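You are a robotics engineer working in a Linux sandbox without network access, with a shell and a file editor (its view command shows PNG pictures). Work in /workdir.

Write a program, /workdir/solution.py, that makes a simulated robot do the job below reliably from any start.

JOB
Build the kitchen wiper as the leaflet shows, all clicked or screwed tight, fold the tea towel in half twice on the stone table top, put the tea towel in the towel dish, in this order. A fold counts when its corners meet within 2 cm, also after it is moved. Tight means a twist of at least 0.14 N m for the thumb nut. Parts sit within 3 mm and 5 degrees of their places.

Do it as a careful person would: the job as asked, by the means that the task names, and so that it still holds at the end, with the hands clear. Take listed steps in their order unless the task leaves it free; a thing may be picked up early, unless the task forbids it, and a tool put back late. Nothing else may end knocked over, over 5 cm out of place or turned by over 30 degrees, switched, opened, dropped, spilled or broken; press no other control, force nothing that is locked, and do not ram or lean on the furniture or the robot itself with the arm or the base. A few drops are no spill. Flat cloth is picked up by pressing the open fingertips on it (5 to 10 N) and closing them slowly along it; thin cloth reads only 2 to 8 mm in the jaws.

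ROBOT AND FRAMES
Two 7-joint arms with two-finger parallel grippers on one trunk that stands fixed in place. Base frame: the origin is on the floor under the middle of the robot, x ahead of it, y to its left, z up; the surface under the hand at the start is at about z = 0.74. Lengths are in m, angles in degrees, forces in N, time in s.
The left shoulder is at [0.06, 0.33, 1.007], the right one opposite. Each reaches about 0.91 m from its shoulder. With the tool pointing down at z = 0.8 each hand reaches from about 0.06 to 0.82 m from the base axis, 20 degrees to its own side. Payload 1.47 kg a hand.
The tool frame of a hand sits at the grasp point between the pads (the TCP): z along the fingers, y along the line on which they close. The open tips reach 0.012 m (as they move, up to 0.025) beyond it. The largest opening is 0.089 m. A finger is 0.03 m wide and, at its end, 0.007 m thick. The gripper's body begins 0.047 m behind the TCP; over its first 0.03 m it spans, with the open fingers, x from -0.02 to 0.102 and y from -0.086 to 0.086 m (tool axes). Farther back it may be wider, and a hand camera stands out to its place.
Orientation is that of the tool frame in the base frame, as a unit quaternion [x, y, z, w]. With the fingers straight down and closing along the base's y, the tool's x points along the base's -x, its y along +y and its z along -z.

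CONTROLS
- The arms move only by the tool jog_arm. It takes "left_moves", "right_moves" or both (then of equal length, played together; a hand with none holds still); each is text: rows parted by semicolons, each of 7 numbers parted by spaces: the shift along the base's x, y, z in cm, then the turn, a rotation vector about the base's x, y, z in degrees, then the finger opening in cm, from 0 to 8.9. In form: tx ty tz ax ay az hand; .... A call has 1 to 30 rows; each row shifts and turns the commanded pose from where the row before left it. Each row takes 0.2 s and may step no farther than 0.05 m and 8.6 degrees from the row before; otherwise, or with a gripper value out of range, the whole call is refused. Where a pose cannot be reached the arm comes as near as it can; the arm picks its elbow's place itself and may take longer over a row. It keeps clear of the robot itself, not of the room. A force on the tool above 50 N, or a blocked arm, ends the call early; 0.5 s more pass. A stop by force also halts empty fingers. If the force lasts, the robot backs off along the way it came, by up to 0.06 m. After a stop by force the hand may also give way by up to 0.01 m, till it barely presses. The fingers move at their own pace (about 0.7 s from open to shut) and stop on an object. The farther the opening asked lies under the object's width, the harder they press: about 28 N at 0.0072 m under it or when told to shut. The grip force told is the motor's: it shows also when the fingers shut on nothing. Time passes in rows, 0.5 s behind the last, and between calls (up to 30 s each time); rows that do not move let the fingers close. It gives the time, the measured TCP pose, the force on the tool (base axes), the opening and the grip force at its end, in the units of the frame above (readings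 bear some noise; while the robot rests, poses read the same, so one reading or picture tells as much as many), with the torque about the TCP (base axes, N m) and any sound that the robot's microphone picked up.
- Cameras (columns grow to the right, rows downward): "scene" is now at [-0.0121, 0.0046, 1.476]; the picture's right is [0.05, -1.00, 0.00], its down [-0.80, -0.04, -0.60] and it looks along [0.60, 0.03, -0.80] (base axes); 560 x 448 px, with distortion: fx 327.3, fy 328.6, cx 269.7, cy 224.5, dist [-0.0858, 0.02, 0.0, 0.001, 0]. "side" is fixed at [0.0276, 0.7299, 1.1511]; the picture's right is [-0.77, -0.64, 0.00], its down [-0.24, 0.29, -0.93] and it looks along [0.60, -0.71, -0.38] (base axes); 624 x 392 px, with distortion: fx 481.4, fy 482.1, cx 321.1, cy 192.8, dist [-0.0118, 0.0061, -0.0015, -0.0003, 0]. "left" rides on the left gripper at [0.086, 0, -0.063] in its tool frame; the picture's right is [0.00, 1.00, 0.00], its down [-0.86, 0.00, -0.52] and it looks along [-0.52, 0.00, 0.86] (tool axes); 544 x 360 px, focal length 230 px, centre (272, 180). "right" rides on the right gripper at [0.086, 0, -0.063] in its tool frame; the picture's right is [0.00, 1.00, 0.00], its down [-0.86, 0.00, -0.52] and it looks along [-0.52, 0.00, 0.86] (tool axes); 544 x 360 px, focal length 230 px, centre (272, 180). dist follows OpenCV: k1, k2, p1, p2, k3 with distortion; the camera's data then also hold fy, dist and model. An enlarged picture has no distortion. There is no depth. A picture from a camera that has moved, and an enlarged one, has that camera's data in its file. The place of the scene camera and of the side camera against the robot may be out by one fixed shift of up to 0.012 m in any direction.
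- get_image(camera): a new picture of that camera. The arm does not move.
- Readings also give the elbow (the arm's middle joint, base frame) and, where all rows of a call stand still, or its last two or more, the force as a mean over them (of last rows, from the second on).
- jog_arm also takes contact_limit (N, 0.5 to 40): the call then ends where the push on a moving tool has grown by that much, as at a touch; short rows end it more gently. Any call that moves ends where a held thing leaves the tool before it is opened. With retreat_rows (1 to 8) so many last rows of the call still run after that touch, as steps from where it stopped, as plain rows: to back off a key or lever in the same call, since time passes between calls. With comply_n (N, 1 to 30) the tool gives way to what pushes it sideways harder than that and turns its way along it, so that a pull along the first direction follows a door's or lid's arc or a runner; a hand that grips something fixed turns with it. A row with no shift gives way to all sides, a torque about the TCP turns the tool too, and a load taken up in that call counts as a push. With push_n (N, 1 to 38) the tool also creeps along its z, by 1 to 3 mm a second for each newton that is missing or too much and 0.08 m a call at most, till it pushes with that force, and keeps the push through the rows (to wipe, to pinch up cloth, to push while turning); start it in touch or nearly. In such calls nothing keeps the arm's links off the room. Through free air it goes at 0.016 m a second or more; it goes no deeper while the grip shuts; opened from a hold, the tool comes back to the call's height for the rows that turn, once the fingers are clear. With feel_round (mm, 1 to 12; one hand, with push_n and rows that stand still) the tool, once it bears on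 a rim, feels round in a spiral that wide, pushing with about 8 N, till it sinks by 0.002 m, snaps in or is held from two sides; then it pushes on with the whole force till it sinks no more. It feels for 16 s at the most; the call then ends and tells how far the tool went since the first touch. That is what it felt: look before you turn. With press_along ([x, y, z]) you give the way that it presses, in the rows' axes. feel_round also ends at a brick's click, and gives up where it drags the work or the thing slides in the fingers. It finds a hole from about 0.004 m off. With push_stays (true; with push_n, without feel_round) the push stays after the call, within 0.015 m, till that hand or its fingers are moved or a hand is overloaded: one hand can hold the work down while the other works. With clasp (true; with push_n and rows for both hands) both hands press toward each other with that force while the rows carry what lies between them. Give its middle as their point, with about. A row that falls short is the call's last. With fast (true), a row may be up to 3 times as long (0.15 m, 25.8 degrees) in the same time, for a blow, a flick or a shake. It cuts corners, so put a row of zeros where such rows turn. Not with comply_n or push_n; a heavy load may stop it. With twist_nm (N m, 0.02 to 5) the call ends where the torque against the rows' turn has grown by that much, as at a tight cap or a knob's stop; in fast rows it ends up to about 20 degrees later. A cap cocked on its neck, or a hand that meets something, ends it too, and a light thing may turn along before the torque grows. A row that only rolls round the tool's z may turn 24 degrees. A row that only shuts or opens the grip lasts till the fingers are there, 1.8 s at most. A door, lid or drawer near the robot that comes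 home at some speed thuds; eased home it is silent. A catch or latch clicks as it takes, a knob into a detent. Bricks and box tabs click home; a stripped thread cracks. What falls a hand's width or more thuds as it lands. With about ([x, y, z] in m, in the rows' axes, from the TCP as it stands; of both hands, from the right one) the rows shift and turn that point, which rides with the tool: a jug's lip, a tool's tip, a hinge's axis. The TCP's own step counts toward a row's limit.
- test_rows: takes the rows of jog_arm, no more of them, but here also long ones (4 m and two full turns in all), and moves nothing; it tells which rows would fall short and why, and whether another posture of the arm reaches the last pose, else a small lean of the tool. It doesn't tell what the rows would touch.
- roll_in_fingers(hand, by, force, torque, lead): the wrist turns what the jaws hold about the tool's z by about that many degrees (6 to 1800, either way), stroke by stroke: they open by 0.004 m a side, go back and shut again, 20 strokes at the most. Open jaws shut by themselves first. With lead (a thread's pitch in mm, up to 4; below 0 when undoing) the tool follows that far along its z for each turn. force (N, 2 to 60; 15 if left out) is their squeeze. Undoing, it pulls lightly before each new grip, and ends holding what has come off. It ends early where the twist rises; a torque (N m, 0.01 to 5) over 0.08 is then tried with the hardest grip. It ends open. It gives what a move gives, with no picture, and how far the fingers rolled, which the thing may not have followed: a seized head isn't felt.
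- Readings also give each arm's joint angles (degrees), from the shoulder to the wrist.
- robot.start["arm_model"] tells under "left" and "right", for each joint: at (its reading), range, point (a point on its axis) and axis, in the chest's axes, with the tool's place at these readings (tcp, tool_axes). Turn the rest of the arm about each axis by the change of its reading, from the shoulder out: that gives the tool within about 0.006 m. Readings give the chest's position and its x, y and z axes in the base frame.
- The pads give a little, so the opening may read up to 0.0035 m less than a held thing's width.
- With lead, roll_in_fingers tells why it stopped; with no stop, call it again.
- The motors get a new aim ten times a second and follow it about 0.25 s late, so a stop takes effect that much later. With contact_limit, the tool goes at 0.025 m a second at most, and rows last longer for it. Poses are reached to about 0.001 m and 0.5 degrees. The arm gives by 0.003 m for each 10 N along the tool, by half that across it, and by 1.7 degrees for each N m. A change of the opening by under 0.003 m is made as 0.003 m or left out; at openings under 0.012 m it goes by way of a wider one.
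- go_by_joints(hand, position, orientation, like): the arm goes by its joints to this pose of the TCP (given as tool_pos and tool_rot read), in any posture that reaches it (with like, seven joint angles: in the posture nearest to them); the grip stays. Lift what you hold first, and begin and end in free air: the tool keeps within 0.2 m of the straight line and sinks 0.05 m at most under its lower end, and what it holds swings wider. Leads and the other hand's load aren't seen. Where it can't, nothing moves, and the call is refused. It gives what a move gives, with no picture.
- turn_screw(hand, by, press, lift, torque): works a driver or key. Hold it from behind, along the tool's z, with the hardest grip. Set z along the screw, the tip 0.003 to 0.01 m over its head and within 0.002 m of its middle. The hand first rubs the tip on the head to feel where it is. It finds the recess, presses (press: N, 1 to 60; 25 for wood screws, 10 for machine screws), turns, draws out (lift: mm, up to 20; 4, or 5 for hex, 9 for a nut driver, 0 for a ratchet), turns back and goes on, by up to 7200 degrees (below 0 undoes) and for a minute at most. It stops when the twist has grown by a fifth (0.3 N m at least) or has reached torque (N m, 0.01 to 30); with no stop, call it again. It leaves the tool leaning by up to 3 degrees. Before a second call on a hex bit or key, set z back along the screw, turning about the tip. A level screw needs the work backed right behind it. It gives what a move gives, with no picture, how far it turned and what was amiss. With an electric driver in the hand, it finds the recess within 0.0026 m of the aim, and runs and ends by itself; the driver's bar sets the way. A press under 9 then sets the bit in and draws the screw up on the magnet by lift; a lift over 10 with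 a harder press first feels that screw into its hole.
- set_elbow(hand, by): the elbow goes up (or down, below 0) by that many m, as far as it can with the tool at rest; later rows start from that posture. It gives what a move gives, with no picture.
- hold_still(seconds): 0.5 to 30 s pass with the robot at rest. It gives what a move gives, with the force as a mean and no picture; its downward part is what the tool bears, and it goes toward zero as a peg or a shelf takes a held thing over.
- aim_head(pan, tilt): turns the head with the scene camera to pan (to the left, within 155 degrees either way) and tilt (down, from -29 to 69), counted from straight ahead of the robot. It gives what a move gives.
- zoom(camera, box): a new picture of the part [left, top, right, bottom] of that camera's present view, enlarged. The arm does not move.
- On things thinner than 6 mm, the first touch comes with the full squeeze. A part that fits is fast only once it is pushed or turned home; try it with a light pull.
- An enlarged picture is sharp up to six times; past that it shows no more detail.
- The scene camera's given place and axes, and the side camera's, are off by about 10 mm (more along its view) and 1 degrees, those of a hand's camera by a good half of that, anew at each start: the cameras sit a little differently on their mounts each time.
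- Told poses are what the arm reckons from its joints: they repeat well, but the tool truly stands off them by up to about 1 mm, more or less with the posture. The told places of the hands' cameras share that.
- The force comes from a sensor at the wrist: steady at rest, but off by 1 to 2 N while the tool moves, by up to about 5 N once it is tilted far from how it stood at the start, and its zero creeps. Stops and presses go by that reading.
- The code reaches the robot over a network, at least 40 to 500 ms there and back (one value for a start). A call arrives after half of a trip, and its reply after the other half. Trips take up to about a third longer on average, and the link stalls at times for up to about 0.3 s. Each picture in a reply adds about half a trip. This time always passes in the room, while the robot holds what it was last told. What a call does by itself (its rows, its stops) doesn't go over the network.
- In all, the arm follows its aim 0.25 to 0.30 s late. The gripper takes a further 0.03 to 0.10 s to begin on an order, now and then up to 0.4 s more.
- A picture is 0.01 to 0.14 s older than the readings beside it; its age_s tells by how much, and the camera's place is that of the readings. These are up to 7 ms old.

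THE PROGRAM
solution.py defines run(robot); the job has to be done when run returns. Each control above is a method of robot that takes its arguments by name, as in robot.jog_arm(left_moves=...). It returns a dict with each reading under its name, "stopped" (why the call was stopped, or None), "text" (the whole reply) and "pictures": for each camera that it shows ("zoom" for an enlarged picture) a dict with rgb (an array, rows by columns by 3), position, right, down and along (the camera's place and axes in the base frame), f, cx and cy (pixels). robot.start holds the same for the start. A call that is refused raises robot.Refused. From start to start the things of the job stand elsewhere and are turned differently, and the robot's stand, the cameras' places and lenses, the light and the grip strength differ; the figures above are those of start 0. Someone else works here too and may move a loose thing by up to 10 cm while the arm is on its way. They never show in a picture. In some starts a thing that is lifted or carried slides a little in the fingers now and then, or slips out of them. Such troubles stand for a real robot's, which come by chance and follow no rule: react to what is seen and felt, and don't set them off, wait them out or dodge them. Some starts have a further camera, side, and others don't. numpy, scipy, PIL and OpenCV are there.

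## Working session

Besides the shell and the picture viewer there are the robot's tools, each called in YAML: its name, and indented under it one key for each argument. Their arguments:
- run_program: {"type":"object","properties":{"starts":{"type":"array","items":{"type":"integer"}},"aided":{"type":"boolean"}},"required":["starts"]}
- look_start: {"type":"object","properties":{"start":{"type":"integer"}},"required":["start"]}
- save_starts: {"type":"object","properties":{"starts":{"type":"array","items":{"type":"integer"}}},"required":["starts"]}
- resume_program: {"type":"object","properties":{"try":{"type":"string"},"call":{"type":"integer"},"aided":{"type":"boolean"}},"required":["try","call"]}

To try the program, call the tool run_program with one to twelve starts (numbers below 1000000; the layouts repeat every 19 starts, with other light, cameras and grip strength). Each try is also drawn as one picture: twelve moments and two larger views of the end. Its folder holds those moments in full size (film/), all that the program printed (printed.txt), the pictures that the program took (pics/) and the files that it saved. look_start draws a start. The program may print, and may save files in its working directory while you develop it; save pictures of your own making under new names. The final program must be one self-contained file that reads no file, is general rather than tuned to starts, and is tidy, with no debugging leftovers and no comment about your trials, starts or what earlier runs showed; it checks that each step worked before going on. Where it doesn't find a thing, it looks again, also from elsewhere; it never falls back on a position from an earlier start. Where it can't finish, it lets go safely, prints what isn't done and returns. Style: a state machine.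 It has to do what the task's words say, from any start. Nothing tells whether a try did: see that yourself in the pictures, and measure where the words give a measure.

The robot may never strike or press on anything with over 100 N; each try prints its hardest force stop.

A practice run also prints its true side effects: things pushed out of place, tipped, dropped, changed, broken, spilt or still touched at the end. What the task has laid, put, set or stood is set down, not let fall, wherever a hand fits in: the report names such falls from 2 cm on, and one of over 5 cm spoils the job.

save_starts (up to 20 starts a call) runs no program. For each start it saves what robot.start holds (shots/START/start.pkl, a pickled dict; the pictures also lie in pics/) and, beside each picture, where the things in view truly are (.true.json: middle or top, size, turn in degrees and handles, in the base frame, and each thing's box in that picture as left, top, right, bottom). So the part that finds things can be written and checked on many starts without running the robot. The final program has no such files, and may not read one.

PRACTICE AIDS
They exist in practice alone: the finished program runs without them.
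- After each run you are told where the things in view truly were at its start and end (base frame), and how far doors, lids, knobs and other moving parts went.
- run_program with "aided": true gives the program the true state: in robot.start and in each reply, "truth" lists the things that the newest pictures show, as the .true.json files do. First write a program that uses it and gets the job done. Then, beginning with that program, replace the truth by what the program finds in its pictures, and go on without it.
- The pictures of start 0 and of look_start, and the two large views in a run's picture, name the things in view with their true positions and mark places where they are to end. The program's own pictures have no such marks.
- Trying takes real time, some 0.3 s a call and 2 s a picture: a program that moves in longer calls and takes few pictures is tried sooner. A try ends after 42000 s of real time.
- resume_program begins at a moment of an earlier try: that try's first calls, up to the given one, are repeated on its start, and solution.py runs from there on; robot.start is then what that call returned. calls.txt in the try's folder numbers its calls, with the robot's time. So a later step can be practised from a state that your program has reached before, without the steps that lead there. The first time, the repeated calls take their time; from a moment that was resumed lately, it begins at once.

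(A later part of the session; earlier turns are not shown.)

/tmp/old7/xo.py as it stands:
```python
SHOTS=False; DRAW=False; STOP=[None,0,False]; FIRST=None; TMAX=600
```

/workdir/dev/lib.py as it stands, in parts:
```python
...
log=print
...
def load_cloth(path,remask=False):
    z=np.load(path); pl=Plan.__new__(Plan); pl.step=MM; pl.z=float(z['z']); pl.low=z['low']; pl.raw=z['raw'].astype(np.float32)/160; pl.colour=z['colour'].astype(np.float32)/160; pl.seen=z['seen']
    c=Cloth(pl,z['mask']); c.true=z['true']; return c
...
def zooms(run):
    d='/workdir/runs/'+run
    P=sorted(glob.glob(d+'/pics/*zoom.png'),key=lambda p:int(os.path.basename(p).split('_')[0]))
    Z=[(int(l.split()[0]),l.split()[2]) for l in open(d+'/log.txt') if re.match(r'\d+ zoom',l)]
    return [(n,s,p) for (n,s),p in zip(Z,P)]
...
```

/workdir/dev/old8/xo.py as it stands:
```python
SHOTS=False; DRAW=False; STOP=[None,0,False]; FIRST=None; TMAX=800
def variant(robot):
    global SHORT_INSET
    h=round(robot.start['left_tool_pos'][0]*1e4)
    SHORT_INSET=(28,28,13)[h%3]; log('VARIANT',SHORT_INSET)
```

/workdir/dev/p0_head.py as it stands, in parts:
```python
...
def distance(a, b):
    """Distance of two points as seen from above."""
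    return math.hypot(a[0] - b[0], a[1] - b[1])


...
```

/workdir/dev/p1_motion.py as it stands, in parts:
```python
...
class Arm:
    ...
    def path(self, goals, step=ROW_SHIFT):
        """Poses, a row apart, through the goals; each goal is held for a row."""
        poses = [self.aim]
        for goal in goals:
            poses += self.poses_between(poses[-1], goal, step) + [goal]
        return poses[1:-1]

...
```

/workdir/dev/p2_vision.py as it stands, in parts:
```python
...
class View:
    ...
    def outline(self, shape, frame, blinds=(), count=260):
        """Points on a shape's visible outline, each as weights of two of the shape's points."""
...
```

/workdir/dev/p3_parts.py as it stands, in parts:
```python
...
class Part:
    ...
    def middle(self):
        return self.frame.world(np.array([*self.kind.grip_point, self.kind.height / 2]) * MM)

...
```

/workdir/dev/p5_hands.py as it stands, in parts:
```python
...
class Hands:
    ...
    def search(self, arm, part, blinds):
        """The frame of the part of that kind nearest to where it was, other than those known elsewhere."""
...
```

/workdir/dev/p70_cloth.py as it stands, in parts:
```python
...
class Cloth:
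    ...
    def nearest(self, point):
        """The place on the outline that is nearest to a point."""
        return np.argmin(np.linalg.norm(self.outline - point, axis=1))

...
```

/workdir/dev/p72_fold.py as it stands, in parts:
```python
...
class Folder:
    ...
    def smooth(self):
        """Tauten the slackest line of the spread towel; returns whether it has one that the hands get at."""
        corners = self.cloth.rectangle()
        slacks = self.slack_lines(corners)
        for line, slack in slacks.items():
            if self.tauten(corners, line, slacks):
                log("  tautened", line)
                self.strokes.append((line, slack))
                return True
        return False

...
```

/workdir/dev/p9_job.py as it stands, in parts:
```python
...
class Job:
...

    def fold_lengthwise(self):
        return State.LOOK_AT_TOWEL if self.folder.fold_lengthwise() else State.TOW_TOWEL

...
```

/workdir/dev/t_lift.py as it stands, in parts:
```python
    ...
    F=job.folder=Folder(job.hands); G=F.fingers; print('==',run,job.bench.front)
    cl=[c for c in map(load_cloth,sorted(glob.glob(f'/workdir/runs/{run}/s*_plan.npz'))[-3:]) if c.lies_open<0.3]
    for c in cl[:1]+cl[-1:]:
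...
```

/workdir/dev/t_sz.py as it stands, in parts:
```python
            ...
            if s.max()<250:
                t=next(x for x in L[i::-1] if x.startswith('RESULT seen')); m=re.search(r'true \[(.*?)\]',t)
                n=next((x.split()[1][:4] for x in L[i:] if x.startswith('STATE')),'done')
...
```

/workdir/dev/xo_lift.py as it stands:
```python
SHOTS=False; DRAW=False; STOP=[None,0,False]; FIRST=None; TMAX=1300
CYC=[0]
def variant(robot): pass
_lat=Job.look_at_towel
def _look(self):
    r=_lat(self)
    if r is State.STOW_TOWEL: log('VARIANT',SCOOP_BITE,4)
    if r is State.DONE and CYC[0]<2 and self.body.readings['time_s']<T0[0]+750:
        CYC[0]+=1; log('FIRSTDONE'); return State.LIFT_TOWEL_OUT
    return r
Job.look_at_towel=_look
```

View /workdir/pics/m.png

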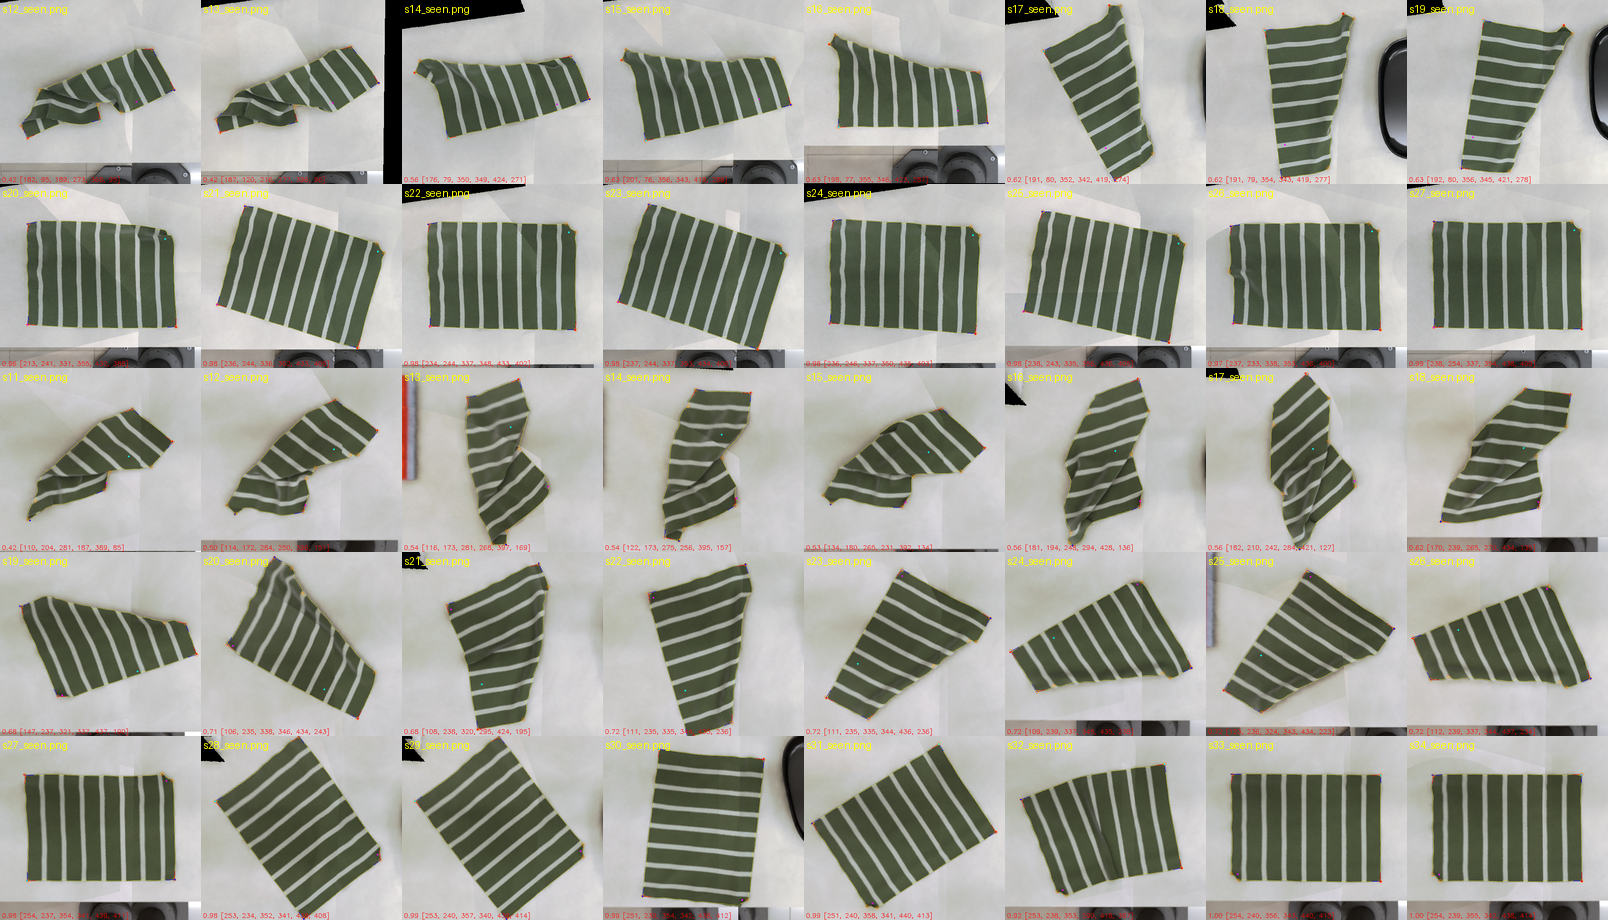

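```bash
cd /workdir/dev
cp xo.py xo_inj.py; cat > t_ear.py <<'EOF'
from lib import *
import multiprocessing as mp
def one(d):
    L=open(d+'/log.txt').read().split('\n'); I=[i for i,l in enumerate(L) if l.startswith('RESULT seen')]; P=sorted(glob.glob(d+'/s*_plan.npz'),key=lambda p:int(os.path.basename(p)[1:].split('_')[0]))
    if len(P)!=len(I): return ''
    o=[]
    for k,(i,p) in enumerate(zip(I,P)):
        if float(re.search(r'open ([\d.]+)',L[i]).group(1))<0.93: o.append('.'); continue
        c=load_cloth(p)
        if np.ndim(c.true)==0: o.append('?'); continue
        box=c.box(0.0); e=[(min(distance(b,t) for t in c.true),distance(b,c.outline[c.nearest(b)]),b) for b in box]; w=max(e,key=lambda x:x[0]); t=min(c.true,key=lambda t:distance(t,w[2]))
        seg='\n'.join(L[i:(I+[len(L)])[k+1]]); a='F' if 'fold_len' in seg and '  lay' in seg else 'L' if '  lay' in seg else 'm' if 'tautened' in seg else 't'
        ear=w[0]>0.011 and w[0]-w[1]>0.003
        o.append(('%d%s%d'%(w[0]*1000,'fn'[int(w[2][0]<c.middle[0])],round((t[2]-.74)*1000)) if ear else '')+a)
    return os.path.basename(d)+' '+' '.join(o) if any(x[0].isdigit() for x in o) else ''
D=sorted(d for d in glob.glob('/workdir/runs/0[67]*_start*') if os.path.exists(d+'/log.txt') and glob.glob(d+'/s*_plan.npz'))
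with mp.Pool(6) as p: R=p.map(one,D)
print(len(D)); print('\n'.join(re.sub(r'(\. )+','. ',r) for r in R if r))
EOF
python3 t_ear.py
```

```text
56
067_start12 . 11f1t t m F . .
068_start42 . 13n19F . .
068_start43 . 22f1m F . .
068_start45 . m 14f1m . L m F . .
068_start47 . 12f1m m F . .
068_start51 . 33n1t 36n1L m m F . .
068_start52 . 17n1m 18n1m 22n1t 22n1L . m F .
068_start56 . 22f1L . 70n1L 23f1L 19f1m 29f1L 51f1t 22f1t 21f1m 20f1t
069_start57 . L m 18f2m m F . m F . .
069_start60 . m 12f1t L m F . m F . .
069_start63 . 35f1L 12f6m F . m F . .
069_start64 . 27f1m m F . t t 12n13m F . .
069_start65 . 28f1t t m F . 16f1m 22f1t t m m F . .
069_start66 . 54f1t 63f1t 59n1t 72n1L m F . m F . .
069_start69 . 30f1t 24f1t 25n1L . m m F . m F . .
069_start72 . m F . 29f5t t m m F . .
069_start75 . 85f2L 13n19m F . m m m m F . .
070_start76 . m F . 16f8t 15f8t 15f8t 14f8t 15f8t 17n8t 16n8L 16n8L 18n8t
070_start77 . t m F . 32f1t 24f1t 23f1t 23f1t 24f1t 23f1t 23f1L 23f1t 24f1t 23f1t 23f1t 24f1t 23f1t 22f1m 23f1L 13f1t
070_start79 . 19f1m 18f1L m F . .
070_start80 . 85f2t 86n2L . 53f1t t t m F . 23n15t 12n-3t 21n15t . 21n15m 18n12L 20n13t t
070_start85 . m 14f1m 19f3t 17f3t L F . t m F . .
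070_start93 . 23f1m m F . 18f12t 18n12m 17n14t 20n14t 19n14t . 19n14L 19n14t
```

```bash
cd /workdir; ls dev; wc -l dev/p*.py
```

```text
after.py
cyc.py
ends.py
g1.pkl
g2.pkl
geo.pkl
geo1.py
geo2.py
geo3.py
geo4.py
hauls.py
holds.py
kin.py
lg.sh
lib.py
looks.py
mk.sh
mont.py
old4
old5
old6
old7
old8
old9
p0_head.py
p1_motion.py
p2_vision.py
p3_parts.py
p4_bench.py
p5_hands.py
p6_wiper.py
p70_cloth.py
p71_towel.py
p72_fold.py
p8_survey.py
p9_job.py
res.sh
stows.py
sub.py
sumry.sh
t_a.py
t_b.py
t_c.py
t_cl.py
t_d.py
t_d2.py
t_d96.py
t_dec.py
t_det.py
t_dish.py
t_e.py
t_ear.py
t_env.py
t_f.py
t_fake.py
t_ff.py
t_g.py
t_geo.py
t_gr.py
t_h.py
t_h2.py
t_h3.py
t_i.py
t_j.py
t_k.py
t_lay.py
t_lift.py
t_mt.py
t_site.py
t_sp.py
t_st0.py
t_st1.py
t_st2.py
t_sz.py
t_tow.py
t_tw0.py
t_tw1.py
x1.py
x2.py
x3.py
x4.py
x5.py
x6.py
x7.py
x8.py
x_base.py
xdev.py
xe.py
xh.py
xj.py
xk.py
xl.py
xo.py
xo_inj.py
xo_lift.py
xs.py
xt.py
   101 dev/p0_head.py
   262 dev/p1_motion.py
   253 dev/p2_vision.py
   492 dev/p3_parts.py
   210 dev/p4_bench.py
   294 dev/p5_hands.py
   362 dev/p6_wiper.py
   190 dev/p70_cloth.py
   494 dev/p71_towel.py
   399 dev/p72_fold.py
   109 dev/p8_survey.py
   249 dev/p9_job.py
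  3415 total
```

```bash
cd /workdir/dev; cat p70_cloth.py
```

```text
# ---------------------------------------------------------------- seeing the tea towel

TOWEL_WIDTH, TOWEL_LENGTH = 0.253, 0.358
CLOTH_Z = TABLE_Z + MM


def left_of(direction):
    return np.cross(UP, direction)


def fitted_line(points):
    """A point and the direction of the line along most of the points, and how far they stray from it."""
    x, y, *middle = cv2.fitLine((points[:, :2] / MM).astype(np.float32), cv2.DIST_HUBER, 0.7, 0.01, 0.01)[:, 0]
    point, direction = at_height(np.array(middle) * MM, CLOTH_Z), np.array([x, y, 0.0])
    direction *= np.sign(direction @ (points[-1] - points[0]))
    return point, direction, np.sqrt(np.mean(((points - point) @ left_of(direction)) ** 2))


def crossing(point, direction, other_point, other_direction):
    normal = left_of(other_direction)
    return point + direction * ((other_point - point) @ normal) / (direction @ normal)


@dataclass(eq=False)
class Corner:
    """A bend in the towel's outline, and the directions in which the outline goes on and back from it.

    `index` is its place on the outline. `merit` tells how much it looks like one of the cloth's own
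    corners, and `way` is 1 if the short edge of such a corner follows it on the outline, else -1.
    """

    pos: np.ndarray
    onward: np.ndarray
    backward: np.ndarray
    index: int
    way: int
    merit: float = 0.0

    def inside(self, inset):
        return self.pos + inset * (self.onward + self.backward)


@dataclass(eq=False)
class Edge:
    """A stretch of the outline that is taken for an edge of the cloth or a part of one."""

    ends: tuple
    is_short: bool
    seen_length: float

    @property
    def length(self):
        return TOWEL_WIDTH if self.is_short else TOWEL_LENGTH

    @property
    def is_whole(self):
        first, second = self.ends
        return first.merit > 0 and second.merit > 0 and first.way != second.way

    @property
    def depth(self):
        """How far the towel hangs down from this stretch."""
        return math.hypot(TOWEL_WIDTH + TOWEL_LENGTH - self.length, max(0.0, self.length - self.seen_length))

    @property
    def merit(self):
        """It is best to hang the towel from a whole long edge, and easiest from its far side.

        Of the stretches at one real corner the short one is better: it brings out the whole long edge.
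        """
        first, second = self.ends
        share, skew = self.seen_length / self.length, wrap(bearing(second.pos - first.pos) - 90)
        if self.is_whole:
            worth = (0.4 + math.sqrt(first.merit) + math.sqrt(second.merit)) * (1.0 if self.is_short else 1.4)
        else:
            straightness = distance(first.pos, second.pos) / self.seen_length
            worth = (0.4 + math.sqrt(max(first.merit, second.merit))) * (1.2 if self.is_short else 1.0) * straightness ** 2
        return worth * min(share, 1 / share) * (1 - (skew / 330) ** 2)


class Cloth:
    """The towel as seen from above: its outline, a point each mm and anticlockwise, and its free corners."""

    def __init__(self, plan, mask):
        self.plan, self.mask = plan, mask
        self.points = plan.points(mask)
        self.middle, self.area = self.points.mean(axis=0), len(self.points) * plan.step ** 2
        contour = cv2.findContours(mask.astype(np.uint8), cv2.RETR_EXTERNAL, cv2.CHAIN_APPROX_NONE)[0][0][:, 0]
        outline = ndimage.gaussian_filter1d(np.array([plan.point(*pixel) for pixel in contour]), 1.2, 0, mode="wrap")
        if np.cross(outline, np.roll(outline, -1, axis=0))[:, 2].sum() < 0:
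            outline = outline[::-1]
        marks = np.cumsum(np.linalg.norm(outline - np.roll(outline, 1, axis=0), axis=1))
        self.outline = np.stack([np.interp(np.arange(0, marks[-1], MM), marks, axis, period=marks[-1])
                                 for axis in outline.T], axis=1)
        self.green = plan.mask("green") & mask
        self.stripes = ndimage.binary_erosion(mask, iterations=2) & ~self.green
        self.bends = self.find_bends()
        self.corners = [bend for bend in self.bends if bend.merit]
        if self.lies_open > 0.85:
            for corner in self.corners:
                corner.merit /= 1 + (np.linalg.norm(self.box(0.0) - corner.pos, axis=1).min() / 0.03) ** 2
        self.edges = self.find_edges()

    @property
    def lies_open(self):
        return self.area / (TOWEL_WIDTH * TOWEL_LENGTH)

    @property
    def is_all_seen(self):
        return self.plan.seen[ndimage.binary_dilation(self.mask, iterations=3)].all()

    def along(self, index, first, last):
        """The outline from so many mm after a place on it to so many; below 0 is before it."""
        steps = np.arange(first, last, 1 if last > first else -1)
        return self.outline[(index + steps) % len(self.outline)]

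    def length_between(self, first, last):
        count = (last - first) % len(self.outline)
        way = self.outline[np.linspace(first, first + count, count // 20 + 2).astype(int) % len(self.outline)]
        return np.linalg.norm(np.diff(way, axis=0), axis=1).sum()

    def nearest(self, point):
        """The place on the outline that is nearest to a point."""
        return np.argmin(np.linalg.norm(self.outline - point, axis=1))

    def find_bends(self):
        before, after = (np.roll(self.outline, shift, axis=0) - self.outline for shift in (18, -18))
        angles = np.degrees(np.arctan2(np.cross(after, before)[:, 2], (after * before).sum(axis=1))) % 360
        outer = (angles < 140) & (angles == ndimage.minimum_filter1d(angles, 41, mode="wrap"))
        inner = (angles > 215) & (angles == ndimage.maximum_filter1d(angles, 41, mode="wrap"))
        bends = [max((self.corner_at(index, way) for way in (1, -1)), key=lambda corner: corner.merit)
                 for index in np.flatnonzero(outer | inner)]
        return [bend if bend.merit > 0.3 and angles[bend.index] < 128 else replace(bend, pos=self.outline[bend.index], merit=0.0)
                for bend in bends]

    def corner_at(self, index, way):
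        """A real corner is square, sharp and green, and has a stripe a little way from its short edge."""
        short_point, short, short_stray = fitted_line(self.along(index, 6 * way, 42 * way))
        long_point, long, long_stray = fitted_line(self.along(index, -6 * way, -42 * way))
        skew = abs(short @ long)
        pos = crossing(short_point, short, long_point, long) if skew < 0.8 else self.outline[index]
        grid = pos + np.arange(6, 40)[:, None, None] * MM * short + np.arange(4, 52)[:, None] * MM * long
        green = self.plan.sample(self.green, grid[:, :18]).mean()
        stripe = self.plan.sample(self.stripes, grid[:, 22:]).mean(axis=0).max()
        blunt = max(0.0, distance(pos, self.outline[self.nearest(pos)]) - 0.004)
        flaws = (skew / 0.65) ** 2 + (short_stray ** 2 + long_stray ** 2 + blunt ** 2) / 0.003 ** 2
        return Corner(pos, *(short, long)[::way], index, way, green ** 2 * stripe * math.exp(-flaws))

    def find_edges(self):
        """The stretches of the outline that are about as long as an edge and pass no real corner."""
        marks = [replace(self.corner_at(index, 1), pos=self.outline[index], merit=0.0) for index in range(0, len(self.outline) - 20, 40)
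                 if all(distance(self.outline[index], bend.pos) > 0.03 for bend in self.bends)]
        ends, edges = sorted(self.bends + marks, key=lambda end: end.index), []
        for start, first in enumerate(ends):
            for second in ends[start + 1:] + ends[:start]:
                is_short = first.way == 1 if first.merit > second.merit else second.way == -1 or not second.merit
                edge = Edge((first, second), is_short, self.length_between(first.index, second.index) + 0.004)
                if 0.45 < edge.seen_length / edge.length < 1.08 and (edge.is_whole or distance(first.pos, second.pos) > 0.16):
                    edges.append(edge)
                if second.merit or edge.seen_length > 1.08 * TOWEL_LENGTH:
                    break
        return edges

    def rectangle(self):
        """The four corners of the spread towel; one that is turned in has no merit."""
        box, corners = self.box(0.0), []
        for back, pos, on in zip(np.roll(box, 1, axis=0), box, np.roll(box, -1, axis=0)):
            index, way = self.nearest(pos), 1 if distance(on, pos) < distance(back, pos) else -1
            is_filled = (self.outline[index] - pos) @ unit(self.middle - pos) < 0.006
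            guess = Corner(pos, unit(on - pos), unit(back - pos), index, way, 0.1 * is_filled)
            found = [corner for corner in self.corners if corner.way == way and distance(corner.pos, pos) < 0.12]
            corners.append(max([guess, *found], key=lambda corner: corner.merit))
        return corners

    def border(self, point, direction):
        """Where the way from a point on the towel leaves it."""
        way = point + np.arange(0, 0.4, MM / 2)[:, None] * direction
        return way[np.argmin(self.plan.sample(self.mask, way))]

    def box(self, side):
        """The corners of the four straight lines round a folded towel, anticlockwise from the ends of one side."""
        middle, _, angle = cv2.minAreaRect((self.outline[:, :2] / MM).astype(np.float32))
        lines = []
        for turn in (-90, 0, 90, 180):
            outwards = heading(side + wrap(angle - side, 90) + turn)
            out, along = ((self.outline - at_height(middle, 0) * MM) @ axis for axis in (outwards, left_of(outwards)))
            lines.append(fitted_line(self.outline[(out > 0) & (abs(along) < 0.75 * abs(along).max())])[:2])
        return np.array([crossing(*line, *next_line) for line, next_line in zip(lines, lines[1:] + lines[:1])])
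```

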